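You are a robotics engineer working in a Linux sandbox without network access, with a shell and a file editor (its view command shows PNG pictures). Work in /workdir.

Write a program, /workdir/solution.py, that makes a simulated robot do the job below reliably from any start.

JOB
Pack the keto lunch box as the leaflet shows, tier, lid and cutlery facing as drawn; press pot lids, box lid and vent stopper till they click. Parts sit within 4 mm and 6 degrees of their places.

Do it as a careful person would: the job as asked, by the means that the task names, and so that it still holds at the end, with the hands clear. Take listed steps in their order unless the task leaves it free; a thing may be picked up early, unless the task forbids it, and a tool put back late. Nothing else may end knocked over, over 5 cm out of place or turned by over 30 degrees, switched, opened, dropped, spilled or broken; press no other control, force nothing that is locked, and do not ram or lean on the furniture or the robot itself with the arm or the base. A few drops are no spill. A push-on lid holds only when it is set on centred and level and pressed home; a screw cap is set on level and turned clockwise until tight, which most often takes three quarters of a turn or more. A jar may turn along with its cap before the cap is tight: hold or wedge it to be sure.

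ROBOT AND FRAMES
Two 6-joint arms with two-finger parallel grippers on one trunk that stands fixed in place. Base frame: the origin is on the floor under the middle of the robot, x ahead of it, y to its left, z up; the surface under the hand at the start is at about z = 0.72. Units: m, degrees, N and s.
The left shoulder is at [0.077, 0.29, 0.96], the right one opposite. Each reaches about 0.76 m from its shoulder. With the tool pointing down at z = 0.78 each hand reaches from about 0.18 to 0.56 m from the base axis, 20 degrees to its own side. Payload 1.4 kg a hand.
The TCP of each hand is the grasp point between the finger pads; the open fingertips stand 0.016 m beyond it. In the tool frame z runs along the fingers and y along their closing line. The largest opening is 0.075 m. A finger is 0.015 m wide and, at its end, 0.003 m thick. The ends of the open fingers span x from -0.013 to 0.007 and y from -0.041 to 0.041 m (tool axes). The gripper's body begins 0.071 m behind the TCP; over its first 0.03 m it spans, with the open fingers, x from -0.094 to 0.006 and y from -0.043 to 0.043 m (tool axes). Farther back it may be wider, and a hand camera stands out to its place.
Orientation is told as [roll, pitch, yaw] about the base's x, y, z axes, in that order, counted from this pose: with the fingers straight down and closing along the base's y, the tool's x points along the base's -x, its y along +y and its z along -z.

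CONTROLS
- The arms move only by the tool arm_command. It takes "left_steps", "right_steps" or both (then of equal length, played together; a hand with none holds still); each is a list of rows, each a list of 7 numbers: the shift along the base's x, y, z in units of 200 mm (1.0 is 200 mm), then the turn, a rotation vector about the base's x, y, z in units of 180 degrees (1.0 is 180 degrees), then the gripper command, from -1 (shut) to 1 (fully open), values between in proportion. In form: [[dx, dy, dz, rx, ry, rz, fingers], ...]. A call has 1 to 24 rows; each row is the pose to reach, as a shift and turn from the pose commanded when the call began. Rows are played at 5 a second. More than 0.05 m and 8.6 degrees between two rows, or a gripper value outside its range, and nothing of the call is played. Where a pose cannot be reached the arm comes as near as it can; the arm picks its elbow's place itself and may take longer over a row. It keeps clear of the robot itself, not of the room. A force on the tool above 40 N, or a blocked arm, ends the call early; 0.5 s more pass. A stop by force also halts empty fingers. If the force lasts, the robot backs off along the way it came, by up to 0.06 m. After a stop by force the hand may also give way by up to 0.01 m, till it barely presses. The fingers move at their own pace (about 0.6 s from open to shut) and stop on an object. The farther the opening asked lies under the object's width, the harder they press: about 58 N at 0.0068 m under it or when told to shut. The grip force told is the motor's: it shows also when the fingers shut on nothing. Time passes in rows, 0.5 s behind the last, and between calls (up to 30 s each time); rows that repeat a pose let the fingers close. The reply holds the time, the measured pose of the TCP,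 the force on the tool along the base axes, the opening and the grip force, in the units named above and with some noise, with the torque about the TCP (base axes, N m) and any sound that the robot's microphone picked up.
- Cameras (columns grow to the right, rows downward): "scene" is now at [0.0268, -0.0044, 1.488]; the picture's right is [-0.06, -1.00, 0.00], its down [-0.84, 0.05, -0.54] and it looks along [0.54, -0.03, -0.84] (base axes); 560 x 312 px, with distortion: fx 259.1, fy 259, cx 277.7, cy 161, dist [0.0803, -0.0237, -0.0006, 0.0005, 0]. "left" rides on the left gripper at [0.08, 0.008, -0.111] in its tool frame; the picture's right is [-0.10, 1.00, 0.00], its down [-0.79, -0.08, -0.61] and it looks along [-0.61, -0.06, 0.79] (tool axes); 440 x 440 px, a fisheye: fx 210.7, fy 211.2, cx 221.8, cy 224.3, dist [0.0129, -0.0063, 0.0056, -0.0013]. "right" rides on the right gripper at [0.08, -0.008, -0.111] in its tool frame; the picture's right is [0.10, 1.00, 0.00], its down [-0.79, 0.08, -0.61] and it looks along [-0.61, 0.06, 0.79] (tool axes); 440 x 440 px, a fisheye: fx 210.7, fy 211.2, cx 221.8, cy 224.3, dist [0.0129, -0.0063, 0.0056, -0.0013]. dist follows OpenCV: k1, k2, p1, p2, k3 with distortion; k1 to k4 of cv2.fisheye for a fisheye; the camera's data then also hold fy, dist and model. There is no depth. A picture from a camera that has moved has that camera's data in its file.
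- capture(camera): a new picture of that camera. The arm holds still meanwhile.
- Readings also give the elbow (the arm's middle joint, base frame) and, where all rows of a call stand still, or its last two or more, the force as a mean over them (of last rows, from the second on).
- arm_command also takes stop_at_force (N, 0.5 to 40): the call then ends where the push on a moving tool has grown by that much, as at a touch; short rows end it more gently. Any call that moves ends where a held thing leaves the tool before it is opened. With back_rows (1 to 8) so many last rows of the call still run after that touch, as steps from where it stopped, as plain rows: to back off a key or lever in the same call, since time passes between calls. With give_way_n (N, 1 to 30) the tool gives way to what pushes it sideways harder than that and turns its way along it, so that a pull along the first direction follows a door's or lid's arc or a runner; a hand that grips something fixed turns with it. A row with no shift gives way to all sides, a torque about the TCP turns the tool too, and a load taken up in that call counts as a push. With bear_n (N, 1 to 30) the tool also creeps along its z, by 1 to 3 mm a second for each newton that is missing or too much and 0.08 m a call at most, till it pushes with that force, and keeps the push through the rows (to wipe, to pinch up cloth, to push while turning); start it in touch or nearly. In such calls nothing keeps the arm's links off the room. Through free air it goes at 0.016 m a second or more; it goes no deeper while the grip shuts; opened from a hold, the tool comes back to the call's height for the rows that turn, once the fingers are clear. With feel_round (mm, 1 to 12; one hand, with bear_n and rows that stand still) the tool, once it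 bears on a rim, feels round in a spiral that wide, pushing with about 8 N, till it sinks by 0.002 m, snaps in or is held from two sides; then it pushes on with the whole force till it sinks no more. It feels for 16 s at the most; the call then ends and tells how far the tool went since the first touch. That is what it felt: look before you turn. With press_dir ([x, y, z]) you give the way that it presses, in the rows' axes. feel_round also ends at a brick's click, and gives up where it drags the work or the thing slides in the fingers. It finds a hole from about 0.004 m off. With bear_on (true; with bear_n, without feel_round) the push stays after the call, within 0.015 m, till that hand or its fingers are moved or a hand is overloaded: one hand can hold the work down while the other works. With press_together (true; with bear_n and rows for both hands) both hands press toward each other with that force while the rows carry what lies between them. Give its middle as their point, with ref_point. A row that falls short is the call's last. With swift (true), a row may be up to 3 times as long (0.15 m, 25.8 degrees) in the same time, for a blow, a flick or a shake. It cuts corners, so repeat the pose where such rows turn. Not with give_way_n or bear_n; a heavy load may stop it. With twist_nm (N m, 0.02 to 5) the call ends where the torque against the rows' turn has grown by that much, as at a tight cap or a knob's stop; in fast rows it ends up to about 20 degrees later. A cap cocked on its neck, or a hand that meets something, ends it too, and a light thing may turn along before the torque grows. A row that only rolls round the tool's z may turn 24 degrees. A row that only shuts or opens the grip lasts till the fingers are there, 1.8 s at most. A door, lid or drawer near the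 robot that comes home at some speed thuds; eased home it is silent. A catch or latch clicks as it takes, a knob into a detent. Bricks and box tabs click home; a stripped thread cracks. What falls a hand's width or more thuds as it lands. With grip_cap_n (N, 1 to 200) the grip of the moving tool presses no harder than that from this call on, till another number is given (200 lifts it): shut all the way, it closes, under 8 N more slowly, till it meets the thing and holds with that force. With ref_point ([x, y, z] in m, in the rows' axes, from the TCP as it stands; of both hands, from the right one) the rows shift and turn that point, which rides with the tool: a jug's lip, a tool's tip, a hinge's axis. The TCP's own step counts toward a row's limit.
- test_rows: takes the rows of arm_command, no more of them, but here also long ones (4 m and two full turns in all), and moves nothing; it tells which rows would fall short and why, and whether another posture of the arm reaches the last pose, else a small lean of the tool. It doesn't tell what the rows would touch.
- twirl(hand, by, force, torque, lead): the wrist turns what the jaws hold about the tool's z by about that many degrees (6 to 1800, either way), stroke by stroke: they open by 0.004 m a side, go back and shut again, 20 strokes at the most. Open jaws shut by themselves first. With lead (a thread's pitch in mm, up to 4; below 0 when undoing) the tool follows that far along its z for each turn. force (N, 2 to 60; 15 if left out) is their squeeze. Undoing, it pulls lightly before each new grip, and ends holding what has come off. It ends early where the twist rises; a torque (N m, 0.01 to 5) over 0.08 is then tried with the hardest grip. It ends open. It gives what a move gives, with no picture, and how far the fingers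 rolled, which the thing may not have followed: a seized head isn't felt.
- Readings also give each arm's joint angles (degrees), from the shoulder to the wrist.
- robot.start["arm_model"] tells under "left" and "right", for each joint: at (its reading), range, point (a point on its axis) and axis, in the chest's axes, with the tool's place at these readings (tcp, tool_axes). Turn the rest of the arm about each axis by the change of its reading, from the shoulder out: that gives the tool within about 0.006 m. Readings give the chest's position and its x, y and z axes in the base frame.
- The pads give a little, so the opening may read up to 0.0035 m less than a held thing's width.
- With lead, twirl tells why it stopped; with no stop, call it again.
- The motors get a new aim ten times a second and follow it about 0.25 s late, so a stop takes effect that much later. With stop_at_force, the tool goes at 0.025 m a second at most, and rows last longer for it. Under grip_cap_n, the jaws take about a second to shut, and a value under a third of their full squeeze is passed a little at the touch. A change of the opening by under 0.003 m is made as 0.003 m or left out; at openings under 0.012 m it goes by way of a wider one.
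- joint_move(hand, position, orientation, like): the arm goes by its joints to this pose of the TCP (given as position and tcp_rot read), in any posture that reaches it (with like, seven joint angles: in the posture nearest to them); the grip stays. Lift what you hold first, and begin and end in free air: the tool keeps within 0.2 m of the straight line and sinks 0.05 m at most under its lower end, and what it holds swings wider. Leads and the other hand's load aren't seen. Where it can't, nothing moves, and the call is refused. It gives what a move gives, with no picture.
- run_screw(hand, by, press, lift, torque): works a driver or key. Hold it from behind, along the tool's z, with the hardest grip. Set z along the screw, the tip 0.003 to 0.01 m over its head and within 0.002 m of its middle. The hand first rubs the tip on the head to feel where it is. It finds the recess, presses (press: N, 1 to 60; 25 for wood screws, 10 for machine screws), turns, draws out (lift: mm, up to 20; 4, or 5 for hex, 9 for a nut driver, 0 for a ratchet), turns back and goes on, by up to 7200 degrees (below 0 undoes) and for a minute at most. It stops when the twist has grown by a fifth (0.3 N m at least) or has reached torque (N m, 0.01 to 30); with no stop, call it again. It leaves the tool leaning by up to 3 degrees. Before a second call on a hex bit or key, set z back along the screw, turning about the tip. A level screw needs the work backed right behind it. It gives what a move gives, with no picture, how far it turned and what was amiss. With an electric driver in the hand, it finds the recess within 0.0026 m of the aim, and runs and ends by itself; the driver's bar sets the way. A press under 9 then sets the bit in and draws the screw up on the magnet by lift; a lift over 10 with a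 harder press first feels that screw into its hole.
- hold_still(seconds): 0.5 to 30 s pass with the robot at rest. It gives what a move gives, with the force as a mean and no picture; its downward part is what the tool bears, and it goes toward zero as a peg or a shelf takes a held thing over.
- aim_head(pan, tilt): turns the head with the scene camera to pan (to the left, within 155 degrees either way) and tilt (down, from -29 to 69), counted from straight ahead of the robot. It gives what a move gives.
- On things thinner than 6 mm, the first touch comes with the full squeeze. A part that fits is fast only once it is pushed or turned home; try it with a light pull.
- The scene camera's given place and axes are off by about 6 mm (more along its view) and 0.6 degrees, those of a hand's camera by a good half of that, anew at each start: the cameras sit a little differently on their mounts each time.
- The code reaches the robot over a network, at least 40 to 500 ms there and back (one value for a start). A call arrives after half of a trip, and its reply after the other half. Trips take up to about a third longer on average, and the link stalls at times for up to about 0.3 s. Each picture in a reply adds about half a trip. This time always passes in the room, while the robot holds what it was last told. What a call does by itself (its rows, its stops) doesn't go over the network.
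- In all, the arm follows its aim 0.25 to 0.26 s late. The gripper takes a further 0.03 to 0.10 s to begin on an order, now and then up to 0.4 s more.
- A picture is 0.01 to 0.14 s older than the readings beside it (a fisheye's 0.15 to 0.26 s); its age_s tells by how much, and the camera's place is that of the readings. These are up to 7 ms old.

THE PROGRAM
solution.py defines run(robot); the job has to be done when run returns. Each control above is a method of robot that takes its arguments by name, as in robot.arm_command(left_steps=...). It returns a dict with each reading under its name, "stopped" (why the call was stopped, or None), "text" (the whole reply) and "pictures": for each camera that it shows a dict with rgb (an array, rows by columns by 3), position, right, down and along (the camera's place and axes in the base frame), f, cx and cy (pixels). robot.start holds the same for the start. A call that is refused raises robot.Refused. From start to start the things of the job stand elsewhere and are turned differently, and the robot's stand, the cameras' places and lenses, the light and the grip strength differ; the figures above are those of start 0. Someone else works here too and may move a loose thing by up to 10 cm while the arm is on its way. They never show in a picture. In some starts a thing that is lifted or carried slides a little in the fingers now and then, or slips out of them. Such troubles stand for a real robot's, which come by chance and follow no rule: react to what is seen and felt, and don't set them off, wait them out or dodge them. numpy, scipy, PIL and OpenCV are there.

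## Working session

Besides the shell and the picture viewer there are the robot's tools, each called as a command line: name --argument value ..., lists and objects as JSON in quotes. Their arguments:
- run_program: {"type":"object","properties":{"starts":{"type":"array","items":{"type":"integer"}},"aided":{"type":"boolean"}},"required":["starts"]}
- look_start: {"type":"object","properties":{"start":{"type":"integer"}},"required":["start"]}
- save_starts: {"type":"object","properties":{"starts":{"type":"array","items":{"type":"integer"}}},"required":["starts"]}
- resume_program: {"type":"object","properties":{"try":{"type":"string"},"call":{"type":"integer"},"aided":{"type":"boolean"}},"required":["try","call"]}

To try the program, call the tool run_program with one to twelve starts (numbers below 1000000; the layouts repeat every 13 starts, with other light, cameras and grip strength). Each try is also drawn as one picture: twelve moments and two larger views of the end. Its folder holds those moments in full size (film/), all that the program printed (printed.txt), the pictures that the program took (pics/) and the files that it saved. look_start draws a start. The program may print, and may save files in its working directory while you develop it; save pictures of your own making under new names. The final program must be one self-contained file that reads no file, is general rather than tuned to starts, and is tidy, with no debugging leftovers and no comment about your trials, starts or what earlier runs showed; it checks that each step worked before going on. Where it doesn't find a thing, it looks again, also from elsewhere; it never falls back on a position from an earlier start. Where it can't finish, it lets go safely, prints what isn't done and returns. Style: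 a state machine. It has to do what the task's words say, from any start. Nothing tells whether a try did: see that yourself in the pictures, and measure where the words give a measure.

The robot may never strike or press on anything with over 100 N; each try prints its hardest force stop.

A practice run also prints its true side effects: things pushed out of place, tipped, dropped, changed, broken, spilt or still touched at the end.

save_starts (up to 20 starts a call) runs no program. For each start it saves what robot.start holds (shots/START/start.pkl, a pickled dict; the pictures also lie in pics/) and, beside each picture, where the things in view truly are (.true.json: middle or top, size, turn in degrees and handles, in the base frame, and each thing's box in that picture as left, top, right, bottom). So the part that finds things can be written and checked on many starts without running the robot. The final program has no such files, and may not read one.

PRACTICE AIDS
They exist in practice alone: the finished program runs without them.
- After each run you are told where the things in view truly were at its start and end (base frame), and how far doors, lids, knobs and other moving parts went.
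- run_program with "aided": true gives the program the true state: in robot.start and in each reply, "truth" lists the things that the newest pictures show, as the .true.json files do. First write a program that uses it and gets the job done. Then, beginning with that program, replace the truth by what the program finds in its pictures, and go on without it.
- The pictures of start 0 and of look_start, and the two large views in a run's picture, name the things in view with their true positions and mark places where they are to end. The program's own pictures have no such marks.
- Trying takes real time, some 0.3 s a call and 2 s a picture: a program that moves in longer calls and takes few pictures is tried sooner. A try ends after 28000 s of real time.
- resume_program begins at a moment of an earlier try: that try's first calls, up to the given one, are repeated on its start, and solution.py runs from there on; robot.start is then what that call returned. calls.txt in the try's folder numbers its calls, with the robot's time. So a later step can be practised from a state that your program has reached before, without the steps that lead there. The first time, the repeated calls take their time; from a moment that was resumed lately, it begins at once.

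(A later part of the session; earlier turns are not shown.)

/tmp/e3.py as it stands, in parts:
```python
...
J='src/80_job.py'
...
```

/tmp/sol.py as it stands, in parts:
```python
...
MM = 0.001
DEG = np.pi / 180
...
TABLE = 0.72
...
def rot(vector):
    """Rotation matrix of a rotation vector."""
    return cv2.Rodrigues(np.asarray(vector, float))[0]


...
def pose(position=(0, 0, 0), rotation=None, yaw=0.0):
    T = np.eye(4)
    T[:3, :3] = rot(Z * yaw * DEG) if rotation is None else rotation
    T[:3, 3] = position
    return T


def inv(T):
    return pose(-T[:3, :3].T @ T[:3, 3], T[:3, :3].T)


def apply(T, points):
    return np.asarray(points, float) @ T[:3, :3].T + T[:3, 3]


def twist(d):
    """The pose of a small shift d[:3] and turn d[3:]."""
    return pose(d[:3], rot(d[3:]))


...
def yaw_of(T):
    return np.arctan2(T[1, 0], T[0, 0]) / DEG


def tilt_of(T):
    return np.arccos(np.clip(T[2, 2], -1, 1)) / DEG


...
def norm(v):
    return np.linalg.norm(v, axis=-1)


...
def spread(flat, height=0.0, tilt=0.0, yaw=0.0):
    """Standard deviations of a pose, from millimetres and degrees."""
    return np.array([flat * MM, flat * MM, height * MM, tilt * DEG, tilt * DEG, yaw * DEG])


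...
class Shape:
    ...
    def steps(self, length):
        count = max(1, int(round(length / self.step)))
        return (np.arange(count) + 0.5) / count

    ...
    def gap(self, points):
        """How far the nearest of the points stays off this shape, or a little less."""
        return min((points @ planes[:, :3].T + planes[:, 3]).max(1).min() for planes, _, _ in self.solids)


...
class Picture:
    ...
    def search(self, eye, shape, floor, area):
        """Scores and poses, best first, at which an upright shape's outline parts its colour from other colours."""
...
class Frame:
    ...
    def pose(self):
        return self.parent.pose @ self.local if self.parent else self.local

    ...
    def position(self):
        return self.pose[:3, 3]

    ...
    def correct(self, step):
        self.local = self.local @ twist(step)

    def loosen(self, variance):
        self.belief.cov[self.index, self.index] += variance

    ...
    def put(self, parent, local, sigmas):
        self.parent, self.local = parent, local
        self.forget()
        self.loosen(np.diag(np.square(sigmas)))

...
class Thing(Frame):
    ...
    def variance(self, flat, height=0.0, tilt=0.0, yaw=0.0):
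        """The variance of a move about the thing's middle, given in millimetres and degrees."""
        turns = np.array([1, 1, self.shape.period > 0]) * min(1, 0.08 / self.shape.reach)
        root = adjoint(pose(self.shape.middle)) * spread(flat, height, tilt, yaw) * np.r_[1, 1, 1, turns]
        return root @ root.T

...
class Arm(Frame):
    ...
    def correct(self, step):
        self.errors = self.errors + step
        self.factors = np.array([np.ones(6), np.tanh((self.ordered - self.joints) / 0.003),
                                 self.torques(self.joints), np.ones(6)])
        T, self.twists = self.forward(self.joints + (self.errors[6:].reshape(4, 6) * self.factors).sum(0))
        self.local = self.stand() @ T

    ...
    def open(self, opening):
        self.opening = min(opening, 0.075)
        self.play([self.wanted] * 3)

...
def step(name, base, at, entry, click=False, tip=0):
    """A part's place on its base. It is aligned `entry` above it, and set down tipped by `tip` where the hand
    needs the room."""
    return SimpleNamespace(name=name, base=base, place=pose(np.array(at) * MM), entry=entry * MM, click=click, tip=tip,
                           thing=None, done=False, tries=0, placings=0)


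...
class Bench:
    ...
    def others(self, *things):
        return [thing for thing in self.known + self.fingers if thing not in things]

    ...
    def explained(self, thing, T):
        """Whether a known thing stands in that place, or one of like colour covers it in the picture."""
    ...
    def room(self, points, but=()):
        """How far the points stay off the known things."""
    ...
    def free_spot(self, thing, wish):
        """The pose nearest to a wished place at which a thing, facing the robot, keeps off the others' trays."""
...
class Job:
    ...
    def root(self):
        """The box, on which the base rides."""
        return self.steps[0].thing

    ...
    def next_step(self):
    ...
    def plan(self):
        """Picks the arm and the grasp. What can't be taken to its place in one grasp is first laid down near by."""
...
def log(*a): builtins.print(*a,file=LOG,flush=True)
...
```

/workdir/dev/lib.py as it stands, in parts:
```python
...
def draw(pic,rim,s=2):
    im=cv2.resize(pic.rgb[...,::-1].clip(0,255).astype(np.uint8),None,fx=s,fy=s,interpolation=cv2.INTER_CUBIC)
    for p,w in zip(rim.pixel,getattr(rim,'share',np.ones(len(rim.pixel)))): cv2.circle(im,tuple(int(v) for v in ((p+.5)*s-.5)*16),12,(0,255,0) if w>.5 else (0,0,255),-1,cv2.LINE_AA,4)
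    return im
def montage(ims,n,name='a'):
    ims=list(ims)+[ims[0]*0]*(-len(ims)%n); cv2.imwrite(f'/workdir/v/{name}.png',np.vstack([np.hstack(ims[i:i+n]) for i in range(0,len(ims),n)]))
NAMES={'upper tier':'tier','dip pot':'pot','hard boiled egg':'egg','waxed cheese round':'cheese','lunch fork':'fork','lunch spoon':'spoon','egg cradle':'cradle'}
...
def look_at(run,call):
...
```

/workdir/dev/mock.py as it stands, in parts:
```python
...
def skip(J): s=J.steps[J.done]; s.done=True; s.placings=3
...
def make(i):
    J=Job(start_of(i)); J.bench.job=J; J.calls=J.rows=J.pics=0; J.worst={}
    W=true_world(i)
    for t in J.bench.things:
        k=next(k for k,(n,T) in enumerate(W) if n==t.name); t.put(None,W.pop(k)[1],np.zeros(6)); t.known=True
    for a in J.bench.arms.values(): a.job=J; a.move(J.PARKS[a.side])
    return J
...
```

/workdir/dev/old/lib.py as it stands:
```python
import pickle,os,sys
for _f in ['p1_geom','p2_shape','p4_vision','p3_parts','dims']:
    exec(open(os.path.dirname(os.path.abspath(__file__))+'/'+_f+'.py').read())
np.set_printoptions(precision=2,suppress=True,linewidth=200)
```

View /workdir/v/a.png

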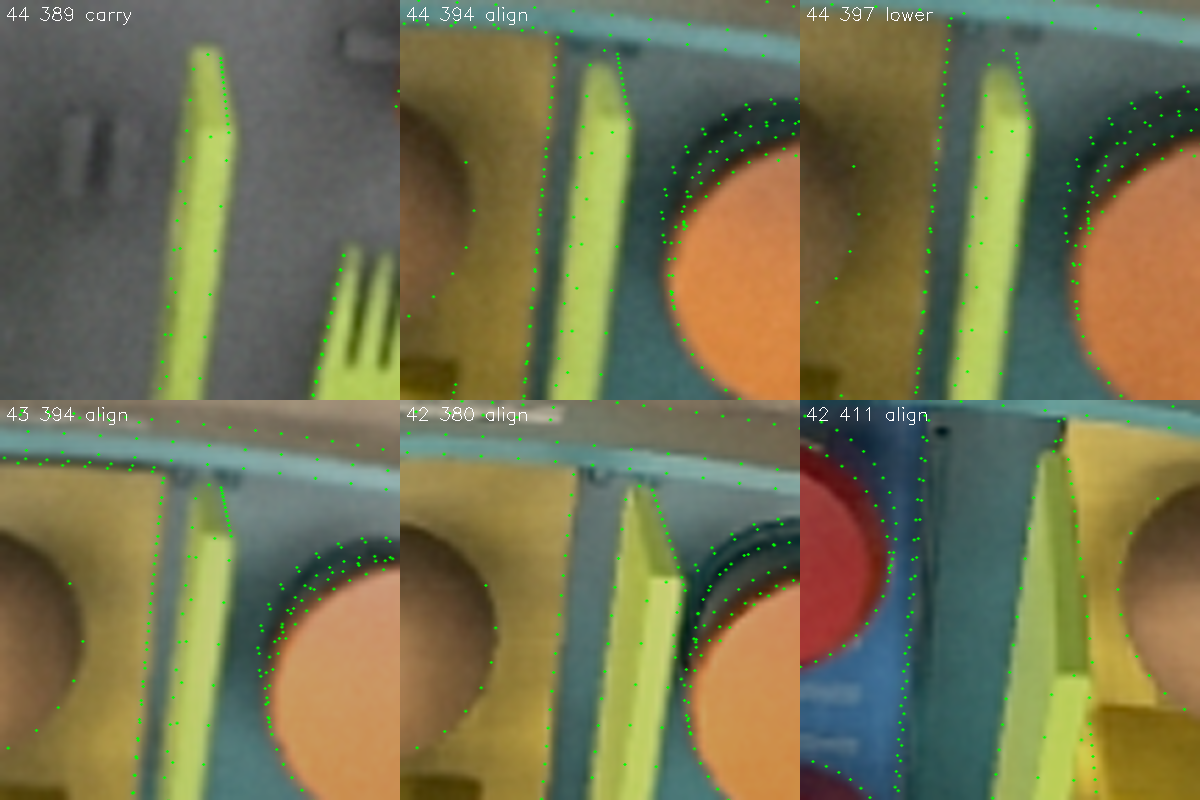

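```bash
cd /workdir/dev; cat mock.py; cat /tmp/sub.py; cp -r ../src /tmp/src_bak8; cat mk.py; cat build.sh
```

```text
"""kinematic mock: python3 mock.py layouts... [v]"""
from lib import *
V='v' in sys.argv
Job.done=property(lambda J:next((i for i,s in enumerate(J.steps) if not s.done),21))
def skip(J): s=J.steps[J.done]; s.done=True; s.placings=3
def play(self,path,**o):
    J=self.job; J.calls+=(len(path)+23)//24; J.rows+=len(path)
    for q in path:
        self.wanted=self.ordered=self.joints=q; self.correct(0); T=self.pose
        lee=self.leeway(q); J.worst['lee']=min(J.worst.get('lee',1),lee)
        J.worst['lim']=min(J.worst.get('lim',9),np.minimum(q-self.limits[:,0],self.limits[:,1]-q).min()/DEG/1e3)
        if len(path)!=24 or q is path[-1]:
            r=J.bench.room(apply(T,np.vstack(hand_points(self.width))),[J.thing]); J.worst['room']=min(J.worst.get('room',1),r)
            if r<-.0005 and 'w' in sys.argv: print('   ',J.state,round(r*1e3,1),T[:3,3]*1e3,self.width,[t.name for t in J.bench.known if t is not J.thing and J.bench.room(apply(T,np.vstack(hand_points(self.width))),[u for u in J.bench.known if u is not t])<0])
            if J.held and J.state in('carry',):
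                if J.thing.position[2]>.76: J.worst['load']=min(J.worst.get('load',1),J.bench.room(apply(J.thing.pose,J.thing.shape.edges[::3,:3]),[J.thing])); J.worst['tilt']=min(J.worst.get('tilt',0),-tilt_of(J.thing.pose)/1e3)
    w=GRIPS[J.thing.name].width if J.thing else 0
    self.width=max(self.opening,w); self.squeeze=99; self.reply={**self.reply,self.side+'_force':[0,0,40]}
Arm.play=play; Arm.press=lambda s,*a:setattr(s,'clicked',True)
def look(self,arm,*s,**k):
    self.job.calls+=1; self.job.pics+=1
    for t in self.things: t.shown,t.match=99,1
Arm.land=lambda s,g,*a:s.glide(g,12,.8)
Bench.look=look; Bench.face=lambda *a:None
_sh=Arm.shut
def make(i):
    J=Job(start_of(i)); J.bench.job=J; J.calls=J.rows=J.pics=0; J.worst={}
    W=true_world(i)
    for t in J.bench.things:
        k=next(k for k,(n,T) in enumerate(W) if n==t.name); t.put(None,W.pop(k)[1],np.zeros(6)); t.known=True
    for a in J.bench.arms.values(): a.job=J; a.move(J.PARKS[a.side])
    return J
if __name__=='__main__':
  for i in [int(a) for a in sys.argv[1:] if a.isdigit()]:
    J=make(i); state=J.next_step; t0=time.time(); line=''
    if 'up' in sys.argv: only=[0]+list(range(13,21))
    elif 'low' in sys.argv: only=range(7)
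    else: only=range(21)
    while state:
        J.state=state.__name__
        while J.state=='next_step' and J.done<21 and J.done not in only: skip(J)
        if J.state=='seek': print(i,'NO PLAN',J.done,J.thing.name); J.thing.known=True; skip(J); state=J.next_step; continue
        state=state()
        if J.state=='plan' and state==J.approach:
            T=J.thing.pose@J.grasp; U=J.setting(J.goal)@J.grasp; a=J.arm; J.worst={}
            line='%2d %2d %-13s %s lean %3.0f g(%4.0f %4.0f) yaw %4.0f>%4.0f j6 %4.0f>%4.0f'%(i,J.done,J.thing.name,a.side[0],np.degrees(np.arcsin(-T[2,0])),*apply(J.grasp,PINCH)[:2]*1e3,wrap(yaw_of(T)+180),wrap(yaw_of(U)+180),a.posture(T)[5]/DEG,a.posture(U)[5]/DEG)+(' at %s'%(J.goal[:2,3]*1e3).round() if not J.base else '')
        if J.state=='check':
            w={k:round(v*1e3) for k,v in J.worst.items()}
            if V or w['room']<1 or w['lee']<8 or w.get('load',9)<3: print(line,' '.join(f'{k} {v}' for k,v in w.items()))
    print(i,'calls',J.calls,'pics',J.pics,'rows',J.rows,'cpu %.0f'%(time.time()-t0))
def sub(f,a,b,n=1):
    f='/workdir/'+f; s=open(f).read(); assert a in s,(f,a); open(f,'w').write(s.replace(a,b) if n==0 else s.replace(a,b,n))
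def between(f,a,b,new):
    f='/workdir/'+f; s=open(f).read(); i=s.index(a); j=s.index(b,i) if b else len(s); open(f,'w').write(s[:i]+new+s[j:])
# mk.py [key=value ...]  sets={start:[steps]}  resume=run:call
import sys,pickle,base64,glob,os
O={}
for a in sys.argv[1:]:
    k,v=a.split('=',1)
    if k=='sets': O[k]={tuple(pickle.load(open(f'/workdir/shots/{s}/start.pkl','rb'))['left_position']):l for s,l in eval(v).items()}
    elif k=='resume':
        r,c=v.split(':'); O[k]=base64.b64encode(open(glob.glob(f'/workdir/runs/{r}*')[0]+f'/s{int(c):04d}.pkl','rb').read()).decode(); O['call']=int(c)
    else: O[k]=eval(v)
open('/workdir/dev/opt.py','w').write('OPT='+repr(O)+'\n'); os.system('/workdir/dev/build.sh hook.py opt.py')
#!/bin/bash
# build.sh [extra dev files]
cd /workdir
for f in ${SRC:-src}/[0-9]*.py; do cat $f; echo; echo; done > /tmp/sol.py
for f in "$@"; do cat dev/$f; echo; done >> /tmp/sol.py
python3 - <<'P'
s=open('/tmp/sol.py').read().rstrip()+'\n'
compile(s,'s','exec'); open('/workdir/solution.py','w').write(s)
P
```

```bash
cd /workdir/dev; cat > moved.py <<'E'
"""planner with moved things: python3 moved.py seed n steps [nomove]"""
from mock import *
rng=np.random.default_rng(int(sys.argv[1])); N=int(sys.argv[2]); steps=eval(sys.argv[3]); MOVE='nomove' not in sys.argv
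def clear(J,t,T):
    P=apply(T,np.vstack([t.shape.edges[:,:3],t.shape.corners]))
    if P[:,0].min()<.25 or P[:,0].max()>.70 or P[:,1].min()<-.63: return False
    if J.bench.room(P,[t])<.004: return False
    for o in J.bench.known:
        if o is not t and t.shape.gap(apply(inv(T)@o.pose,np.vstack([o.shape.edges[:,:3],o.shape.corners])))<.004: return False
    return True
for k in steps:
    res=[]; t0=time.time()
    for n in range(N):
        i=int(rng.integers(13)); J=make(i); J.state=''; J.use=lambda s:setattr(J,'arm',J.bench.arms[s])
        for a in J.bench.arms.values():
            a.errors[:12]=rng.normal(size=12)*np.r_[spread(5,4,.5,.1),np.array([.5,.7,.7,1,1.5,1])*DEG]; a.correct(0)
        while J.done<k:
            J.next_step(); t=J.thing
            if J.done==0: t.put(None,J.bench.free_spot(t,J.STATION),np.zeros(6))
            else: t.put(J.steps[J.step.base].thing,J.step.place,np.zeros(6))
            skip(J)
        J.next_step(); t=J.thing; T0=T=t.pose
        for _ in range(200*MOVE):
            a=rng.uniform(0,6.28); T=pose(T0[:3,3]+rng.uniform(.03,.1)*np.array([np.cos(a),np.sin(a),0]),yaw=yaw_of(T0)+rng.uniform(-25,25))
            if clear(J,t,T): break
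        else: T=T0
        t.put(None,T,np.zeros(6)); way=''
        for _ in range(4):
            J.next_step()
            if J.plan()!=J.approach: way+='X'; break
            way+=J.arm.side[0]
            t.put(J.base,J.place,np.zeros(6))
            if not J.relaying: break
        else: way+='?'
        res.append(way)
        if way[-1] in 'X?': print('   ',k,'layout',i,way,(T[:2,3]*1e3).round(),round(yaw_of(T)),'from',(T0[:2,3]*1e3).round(),'box',(J.root.position[:2]*1e3).round())
    print(k,t.name,{w:res.count(w) for w in set(res)},'%.0fs'%(time.time()-t0),flush=True)
E
(timeout 560 python3 moved.py 1 20 '[0,1,2,11,12,13]' > /tmp/m1.txt 2>&1 &) ; timeout 560 python3 moved.py 2 12 '[17,19,20,18,5,3,7]' > /tmp/m2.txt 2>&1; sleep 5; cat /tmp/m1.txt /tmp/m2.txt; cd ../runs; grep -h -B1 -A3 'ap[^c]' /dev/null; python3 - <<'E'
import re,glob
for f in sorted(glob.glob('/workdir/runs/02[134]_*/log.txt')):
    prev=None
    for l in open(f):
        if l.startswith(('approach','pick')): st=l.split('#')[0]
        elif not l.startswith(' '): st=None
        m=re.search(r'\| err\[(.*?)\]',l)
        if m and st and 'look' in l:
            e=[float(x) for x in m[1].split()]
            if (e[0]**2+e[1]**2)**.5>20 and st!=prev: print(f[14:25],st,e); prev=st
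E
```

```text
0 box {'r': 20} 27s
1 cradle {'r': 20} 15s
    2 layout 7 X [ 448. -383.] -6 from [ 475. -442.] box [ 335. -380.]
    2 layout 3 X [ 451. -363.] -1 from [ 475. -442.] box [ 335. -380.]
    2 layout 1 X [ 433. -528.] -22 from [ 475. -442.] box [ 335. -380.]
2 ice pack {'X': 3, 'r': 17} 18s
    11 layout 8 X [539.  32.] -108 from [446.   2.] box [ 299. -400.]
    11 layout 6 X [531.  21.] -75 from [446.   2.] box [ 335. -380.]
11 divider {'X': 2, 'r': 18} 27s
    12 layout 6 X [536. -64.] -73 from [486.   2.] box [ 335. -380.]
    12 layout 9 X [511.  25.] -66 from [486.   2.] box [ 323. -380.]
    12 layout 7 X [538.  -1.] -68 from [486.   3.] box [ 335. -380.]
    12 layout 10 X [511. -24.] -67 from [486.   2.] box [ 335. -380.]
    12 layout 9 X [498.  45.] -70 from [486.   2.] box [ 323. -380.]
12 divider {'X': 5, 'r': 15} 25s
13 tier {'lr': 6, 'r': 14} 40s
17 lid {'lr': 12} 24s
19 spoon {'r': 12} 6s
20 fork {'r': 11, 'rr': 1} 7s
18 stopper {'r': 12} 33s
5 egg {'r': 12} 79s
3 pot {'r': 12} 76s
7 cheese {'r': 12} 68s
021_start14 approach 1 cradle  [30.9, 8.5, -0.1]
021_start14 pick 1 cradle  [31.0, 8.4, -0.1]
021_start14 approach 2 ice pack  [30.9, 6.1, -0.3]
021_start14 pick 2 ice pack  [31.3, 5.0, -0.3]
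023_start26 pick 3 pot  [5.3, 75.4, 0.1]
023_start26 approach 3 pot  [5.3, 75.4, 0.2]
023_start33 pick 2 ice pack  [-27.0, -52.2, -0.3]
023_start33 approach 2 ice pack  [-27.1, -52.3, -0.4]
023_start35 pick 4 pot  [79.1, 22.4, 0.3]
023_start35 approach 4 pot  [79.2, 22.4, 0.3]
023_start36 pick 7 cheese  [75.6, 44.8, 0.0]
023_start36 approach 7 cheese  [75.6, 44.8, 0.0]
024_start41 pick 3 pot  [-1.1, 69.6, 0.4]
024_start41 approach 3 pot  [-1.1, 69.6, 0.4]
024_start44 approach 11 divider  [-1.8, -33.3, -29.1]
024_start48 pick 2 ice pack  [-38.7, -46.7, -0.4]
024_start48 approach 2 ice pack  [-38.6, -46.8, -0.4]
```

```bash
cd /workdir/dev; grep -n -E "left the tool|^seek|^lost" ../runs/021_start18/log.txt | head -12 | cut -c1-150; ls ../runs/021_start18/l0*.pkl | xargs -n1 basename | sed -n 25,60p | tr '\n' ' '; python3 - <<'E'
import cv2,numpy as np
ims=[cv2.imread(f'/workdir/runs/024_start45/pics/{c:03d}_right.png') for c in (35,37,41,45,47,49)]
cv2.imwrite('/workdir/v/a.png',np.vstack([np.hstack(ims[:3]),np.hstack(ims[3:])]))
E
```

```text
98:    #77 {} ['stopped in row 13 (right hand): the held thing left the tool; the commanded pose is now the measured one'] w 0.0 g 37.6 F [-0.3, 0.2, 
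101:lost 2 ice pack #80 t=241 real=394
105:seek 2 ice pack #83 t=249 real=406
111:seek 2 ice pack #85 t=253 real=413
142:lost 2 ice pack #108 t=322 real=552
180:lost 2 ice pack #140 t=417 real=734
l0069.pkl l0073.pkl l0076.pkl l0085.pkl l0087.pkl l0089.pkl l0091.pkl l0093.pkl l0095.pkl l0098.pkl l0101.pkl l0103.pkl l0108.pkl l0110.pkl l0112.pkl l0115.pkl l0117.pkl l0122.pkl l0124.pkl l0126.pkl l0129.pkl l0132.pkl l0134.pkl l0140.pkl l0142.pkl l0144.pkl l0148.pkl l0150.pkl l0155.pkl l0157.pkl l0159.pkl l0162.pkl l0165.pkl l0167.pkl l0172.pkl l0176.pkl [ WARN:0@0.033] global loadsave.cpp:275 findDecoder imread_('/workdir/runs/024_start45/pics/037_right.png'): can't open/read file: check file path/integrity
[ WARN:0@0.034] global loadsave.cpp:275 findDecoder imread_('/workdir/runs/024_start45/pics/041_right.png'): can't open/read file: check file path/integrity
[ WARN:0@0.034] global loadsave.cpp:275 findDecoder imread_('/workdir/runs/024_start45/pics/045_right.png'): can't open/read file: check file path/integrity
[ WARN:0@0.043] global loadsave.cpp:275 findDecoder imread_('/workdir/runs/024_start45/pics/049_right.png'): can't open/read file: check file path/integrity
Traceback (most recent call last):
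  File "<stdin>", line 3, in <module>
ValueError: all the input arrays must have same number of dimensions, but the array at index 0 has 3 dimension(s) and the array at index 1 has 1 dimension(s)
```

View /workdir/v/a.png

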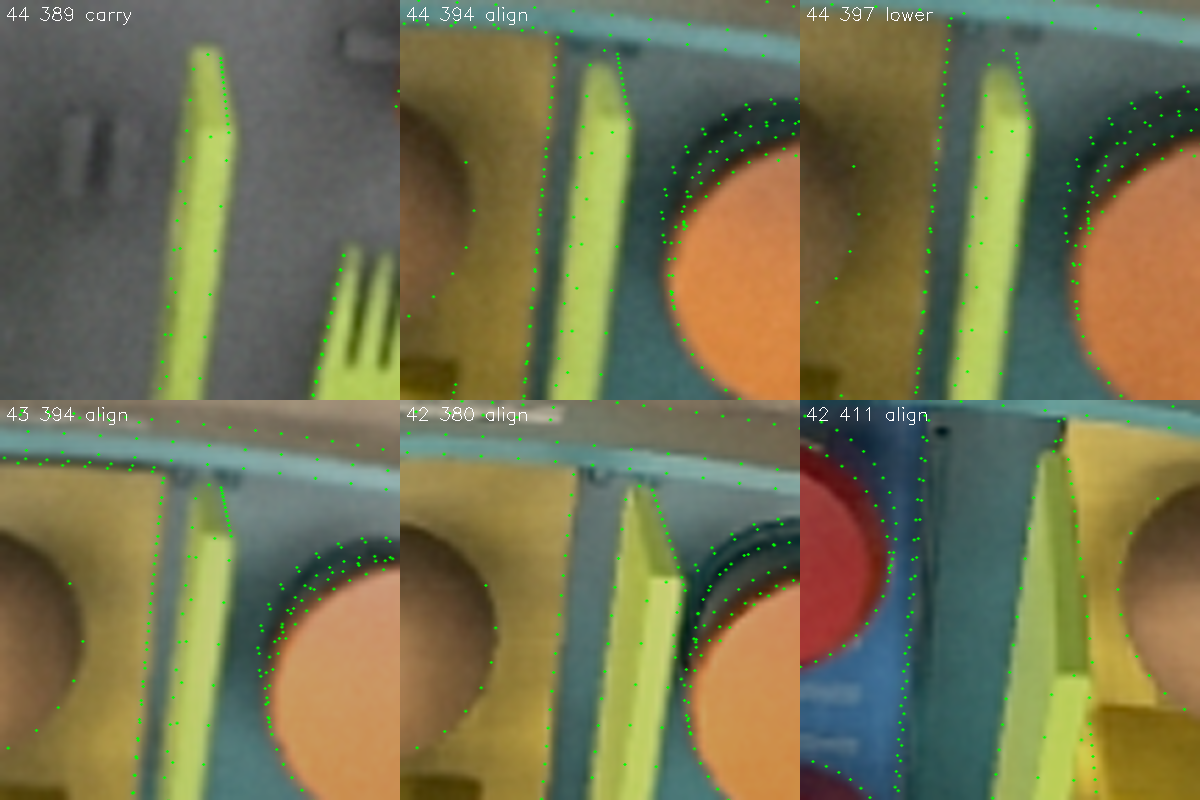

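```bash
cd /workdir/dev; cat > rw.py <<'E'
from lib import *
ims=[]
for a in sys.argv[1:]:
    run,cs=a.split(':')
    for c in cs.split(','):
        J,st,tr=look_at(run,int(c)); im=np.zeros((440,440,3),np.uint8); r=(J.bench.picture.rgb*1.15).clip(0,255)[:440,:440,::-1]; im[:r.shape[0],:r.shape[1]]=r
        cv2.putText(im,f'{run[-2:]} {c} {st}',(5,20),0,.6,(255,255,255)); ims.append(im[:380])
montage(ims,3)
E
timeout 100 python3 rw.py 024_start45:35,37,41,45,47,49 021_start18:85,87,89
```

```text
(no output)
```

View /workdir/v/a.png

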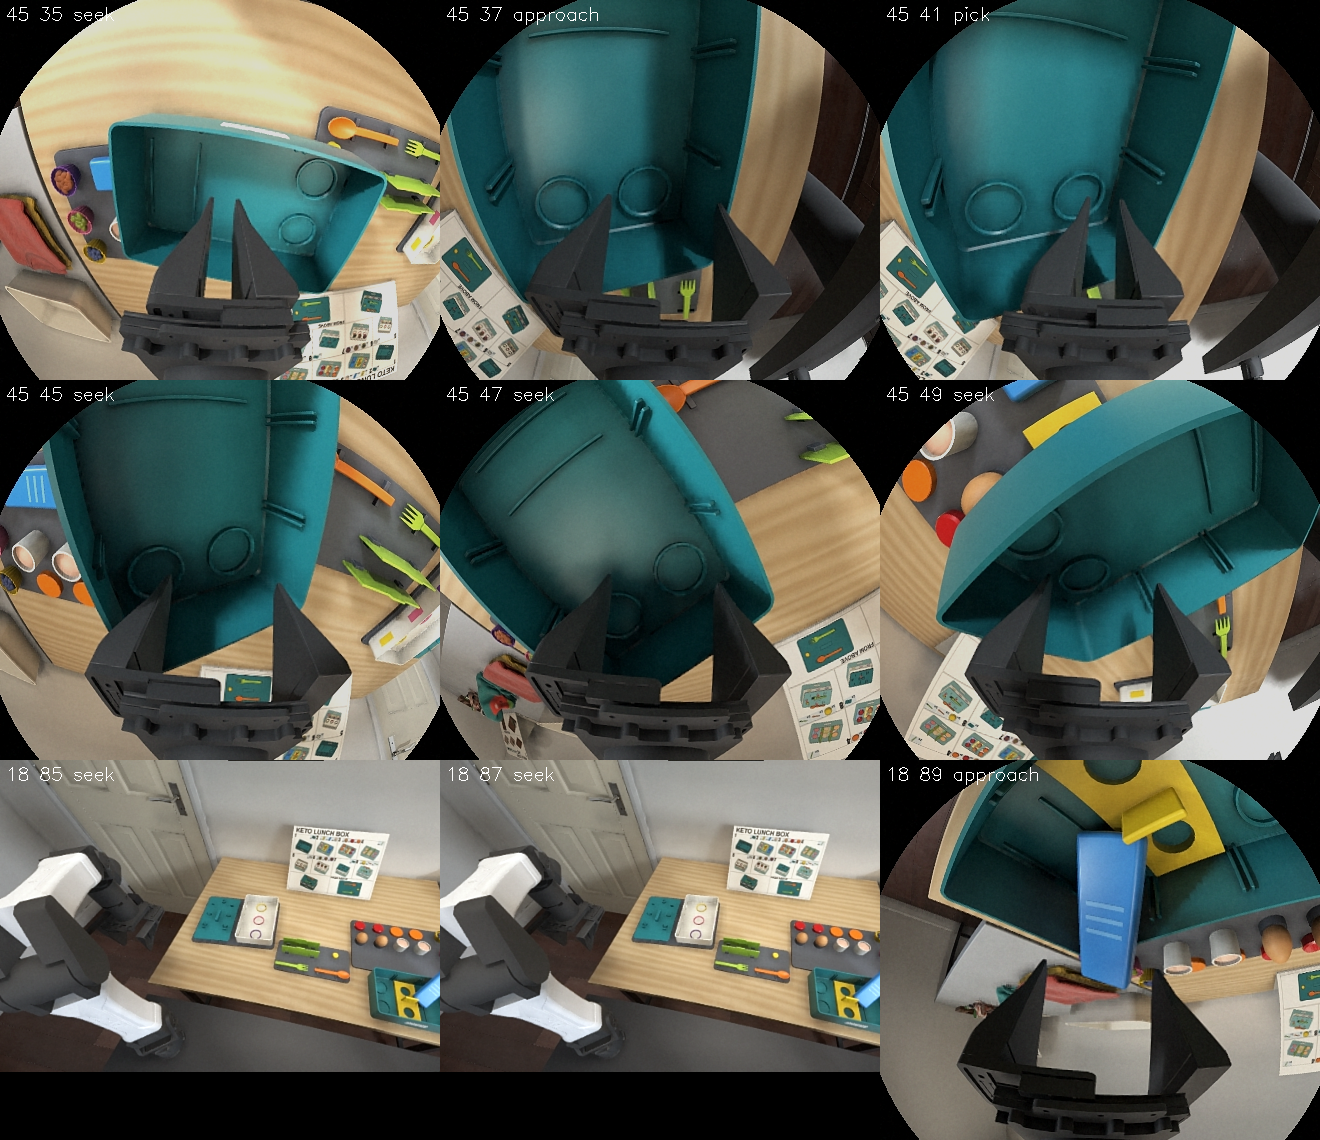

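```bash
cd /workdir/dev; cat > t50.py <<'E'
from lib import *
def tips(shape):
    ways=lambda n:[rot(2*np.pi*k/n*Z)[:,0] for k in range(n)]
    return [0*Z]+[25*DEG*w for w in ways(6)]+([90*DEG*w for w in ways(8)] if shape.small else [])
def retrieve(b,thing,area,verbose=True):
    shape=thing.shape; mid=pose(shape.middle); opts=[]
    for floor in TABLE+np.array([8,40,70])*MM:
        for score,T in b.picture.search(b.camera.pose,shape,floor,area)[:2]:
            if b.explained(thing,T): continue
            for tip in tips(shape):
                U=T@mid@pose(rotation=rot(tip))@inv(mid)
                for size in (1,.6,.3):
                    thing.put(None,U,np.zeros(6)); thing.loosen(size**2*thing.variance(4+60*shape.reach,15,15,10))
                    fit=b.belief.fit(b.picture,b.camera,[thing],b.others(thing))
                    if not fit or thing.match<.1: break
                    U=U@twist(fit.change)
                else: opts.append((fit.likeness,thing.match,thing.shown,thing.support,round(score,2),floor,norm(tip)/DEG,U))
    opts.sort(key=lambda o:-o[0]); return opts
ims=[]
for a in sys.argv[1:]:
    run,c=a.split(':'); J,st,tr=look_at(run,int(c)); b=J.bench; t=J.thing; t.known=False
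    x,y=b.camera.position[:2]; t0=time.time(); O=retrieve(b,t,(x-.25,x+.25,y-.25,y+.25))
    print(a,t.name,'%.0fs'%(time.time()-t0),len(O),[(u['centre'],u['tilt'],u['yaw']) for u in tr or [] if NAMES.get(u['name'],u['name'])==t.name])
    for o in O[:6]: print('   ',np.array(o[:-1]),apply(o[-1],t.shape.middle)*1e3,'tilt %.0f yaw %.0f'%(tilt_of(o[-1]),yaw_of(o[-1])))
    if O:
        t.put(None,O[0][-1],spread(1,1,1,1)); f=b.belief.fit(b.picture,b.camera,[t],b.others(t)); f.rim.share=f.share; ims.append(draw(b.picture,f.rim,1)[:380,:440])
montage(ims,3)
E
timeout 500 python3 t50.py 024_start45:35 024_start45:45 021_start18:89 021_start18:91 024_start44:441 024_start44:443 024_start40:114 024_start47:138 024_start48:76
```

```text
024_start45:35 box 10s 42 []
    [ -0.33   0.77 166.   333.41   0.53   0.79  25.  ] [ 469.54 -308.87  813.19] tilt 9 yaw -96
    [ -0.33   0.77 166.   333.31   0.53   0.79  25.  ] [ 469.54 -308.87  813.19] tilt 9 yaw -96
    [ -0.33   0.77 166.   333.32   0.53   0.79  25.  ] [ 469.54 -308.87  813.19] tilt 9 yaw -96
    [ -0.33   0.77 166.   333.28   0.53   0.79   0.  ] [ 469.54 -308.88  813.19] tilt 9 yaw -96
    [ -0.33   0.77 166.   332.99   0.53   0.79  25.  ] [ 469.53 -308.93  813.18] tilt 9 yaw -96
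    [ -0.53   0.71  85.   121.44   0.53   0.79  25.  ] [ 516.25 -276.07  827.1 ] tilt 13 yaw 174
024_start45:45 box 7s 33 []
    [-1.04  0.21 82.   82.03  0.61  0.76 25.  ] [ 433.61 -271.43  798.24] tilt 42 yaw 12
    [-1.09  0.16 75.   86.97  0.61  0.76 25.  ] [ 433.94 -278.07  782.01] tilt 24 yaw 12
    [-1.15  0.27 73.   72.47  0.61  0.76 25.  ] [ 448.11 -282.22  825.08] tilt 35 yaw 3
    [-1.21  0.33 81.   86.34  0.61  0.76  0.  ] [ 437.96 -282.69  785.93] tilt 4 yaw 10
    [-1.22  0.3  83.   86.13  0.61  0.76 25.  ] [ 438.06 -283.12  785.77] tilt 5 yaw 10
    [-1.22  0.29 80.   84.67  0.61  0.76 25.  ] [ 437.65 -282.16  786.26] tilt 4 yaw 10
021_start18:89 ice pack 3s 35 [([0.381, -0.455, 0.779], 39, 61.0)]
    [ 0.01  0.91 94.   45.34  0.55  0.73  0.  ] [ 525.72 -590.54  765.05] tilt 23 yaw 29
    [-0.11  0.84 42.   37.39  0.79  0.76 25.  ] [ 473.13 -524.9   761.24] tilt 48 yaw 41
    [-0.13  0.87 47.   43.44  0.59  0.73 25.  ] [ 392.46 -462.66  748.72] tilt 11 yaw 44
    [-0.14  0.87 48.   44.27  0.59  0.73 25.  ] [ 390.99 -460.59  752.17] tilt 15 yaw 44
    [-0.15  0.87 49.   45.16  0.59  0.73  0.  ] [ 390.96 -461.03  748.98] tilt 12 yaw 44
    [-0.15  0.87 48.   44.02  0.59  0.73 25.  ] [ 392.55 -462.63  748.13] tilt 9 yaw 45
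021_start18:91 ice pack 2s 23 [([0.381, -0.455, 0.779], 38, 60.0)]
    [ 0.01  0.91 25.   22.94  0.82  0.79 25.  ] [ 470.07 -545.89  787.23] tilt 18 yaw 38
    [ 0.01  0.92 33.   30.41  0.82  0.79 25.  ] [ 471.96 -545.    796.07] tilt 19 yaw 41
    [-0.12  0.83 24.   20.88  0.79  0.79 25.  ] [ 454.14 -523.15  798.49] tilt 30 yaw 44
    [-0.16  0.82 30.   31.41  0.79  0.79 25.  ] [ 448.6  -514.57  811.44] tilt 29 yaw 54
    [-0.2   0.69 34.   26.97  0.82  0.79 25.  ] [ 472.83 -549.47  788.71] tilt 22 yaw 32
    [-0.22  0.82 26.   28.45  0.79  0.79 25.  ] [ 451.81 -515.36  815.62] tilt 30 yaw 55
024_start44:441 divider 4s 33 [([0.347, -0.324, 0.784], 42, -176.0), ([0.485, 0.003, 0.758], 3, -90.0)]
    [-0.4   0.88 65.   61.16  0.56  0.73 25.  ] [ 338.56 -329.17  784.45] tilt 43 yaw 3
    [-0.44  0.88 64.   59.47  0.56  0.73 25.  ] [ 338.56 -329.13  784.47] tilt 43 yaw 3
    [ -0.47   0.77 100.    47.7    0.51   0.79  25.  ] [ 384.51 -327.44  812.52] tilt 43 yaw 37
    [-0.83  0.54 67.   38.53  0.54  0.76 25.  ] [ 351.19 -354.04  806.63] tilt 30 yaw 19
    [-0.85  0.43 77.   43.81  0.54  0.76  0.  ] [ 342.45 -351.8   790.15] tilt 16 yaw 14
    [-0.87  0.51 71.   47.8   0.54  0.76 25.  ] [ 346.12 -325.17  778.85] tilt 40 yaw 8
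024_start44:443 divider 3s 34 [([0.347, -0.324, 0.784], 42, -176.0), ([0.485, 0.003, 0.758], 3, -90.0)]
    [-0.36  0.56 87.   50.92  0.5   0.76 25.  ] [ 288.71 -338.01  798.46] tilt 55 yaw 172
    [-0.37  0.31 53.   45.37  0.5   0.79 25.  ] [ 259.47 -337.13  830.55] tilt 24 yaw -2
    [-0.65  0.27 69.   54.76  0.5   0.76 25.  ] [ 280.39 -336.55  796.03] tilt 38 yaw 177
    [-0.68  0.7  17.   14.61  0.54  0.73  0.  ] [ 462.96 -318.81  748.78] tilt 5 yaw 20
    [-0.69  0.55 45.   32.57  0.48  0.73 25.  ] [ 323.01 -330.89  749.43] tilt 64 yaw -172
    [-0.78  0.68 17.   14.3   0.54  0.73 25.  ] [ 460.23 -321.55  745.66] tilt 5 yaw 18
024_start40:114 pot 3s 75 [([0.552, -0.388, 0.748], 0, -87.0), ([0.56, -0.47, 0.748], 0, -90.0)]
    [-0.02  0.92 71.   68.11  0.35  0.76 25.  ] [ 555.3  -386.63  748.01] tilt 0 yaw -3
    [-0.02  0.92 70.   67.97  0.72  0.73 25.  ] [ 555.29 -386.64  748.02] tilt 0 yaw -0
    [-0.02  0.92 71.   68.05  0.72  0.73 25.  ] [ 555.3  -386.64  748.03] tilt 1 yaw -1
    [-0.02  0.92 71.   67.99  0.72  0.73 25.  ] [ 555.31 -386.63  748.  ] tilt 0 yaw 0
    [-0.02  0.92 71.   68.    0.72  0.73  0.  ] [ 555.3  -386.63  748.01] tilt 0 yaw 0
    [-0.02  0.92 70.   67.96  0.35  0.76  0.  ] [ 555.3  -386.64  748.01] tilt 0 yaw -0
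024_start47:138 pot 4s 88 [([0.329, -0.295, 0.744], 0, -115.0), ([0.544, -0.484, 0.748], 0, -86.0)]
    [-0.    0.92 71.   68.45  0.89  0.73 25.  ] [ 543.68 -486.26  747.93] tilt 1 yaw 0
    [-0.    0.92 70.   68.43  0.89  0.73 25.  ] [ 543.68 -486.26  747.93] tilt 1 yaw -2
    [-0.    0.92 71.   68.45  0.89  0.73 25.  ] [ 543.67 -486.25  747.94] tilt 1 yaw 0
    [-0.    0.92 71.   68.45  0.89  0.73 25.  ] [ 543.69 -486.27  747.92] tilt 1 yaw 0
    [-0.    0.92 70.   68.45  0.89  0.73 25.  ] [ 543.68 -486.27  747.93] tilt 1 yaw -0
    [-0.    0.92 71.   68.45  0.89  0.73 25.  ] [ 543.69 -486.27  747.92] tilt 1 yaw 0
024_start48:76 ice pack 1s 21 [([0.488, -0.407, 0.737], 0, 1.0)]
    [-0.    0.92 94.   86.88  0.42  0.76 25.  ] [ 480.14 -409.19  736.32] tilt 2 yaw 1
    [-0.    0.92 94.   86.87  0.98  0.73 25.  ] [ 480.13 -409.2   736.33] tilt 2 yaw 1
    [-0.    0.92 94.   86.87  0.98  0.73 25.  ] [ 480.14 -409.19  736.32] tilt 2 yaw 1
    [-0.    0.92 94.   86.87  0.42  0.76 25.  ] [ 480.13 -409.19  736.33] tilt 2 yaw 1
    [-0.    0.92 94.   86.87  0.42  0.76  0.  ] [ 480.13 -409.19  736.33] tilt 2 yaw 1
    [-0.    0.92 94.   86.87  0.98  0.73 25.  ] [ 480.14 -409.19  736.32] tilt 2 yaw 1
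```

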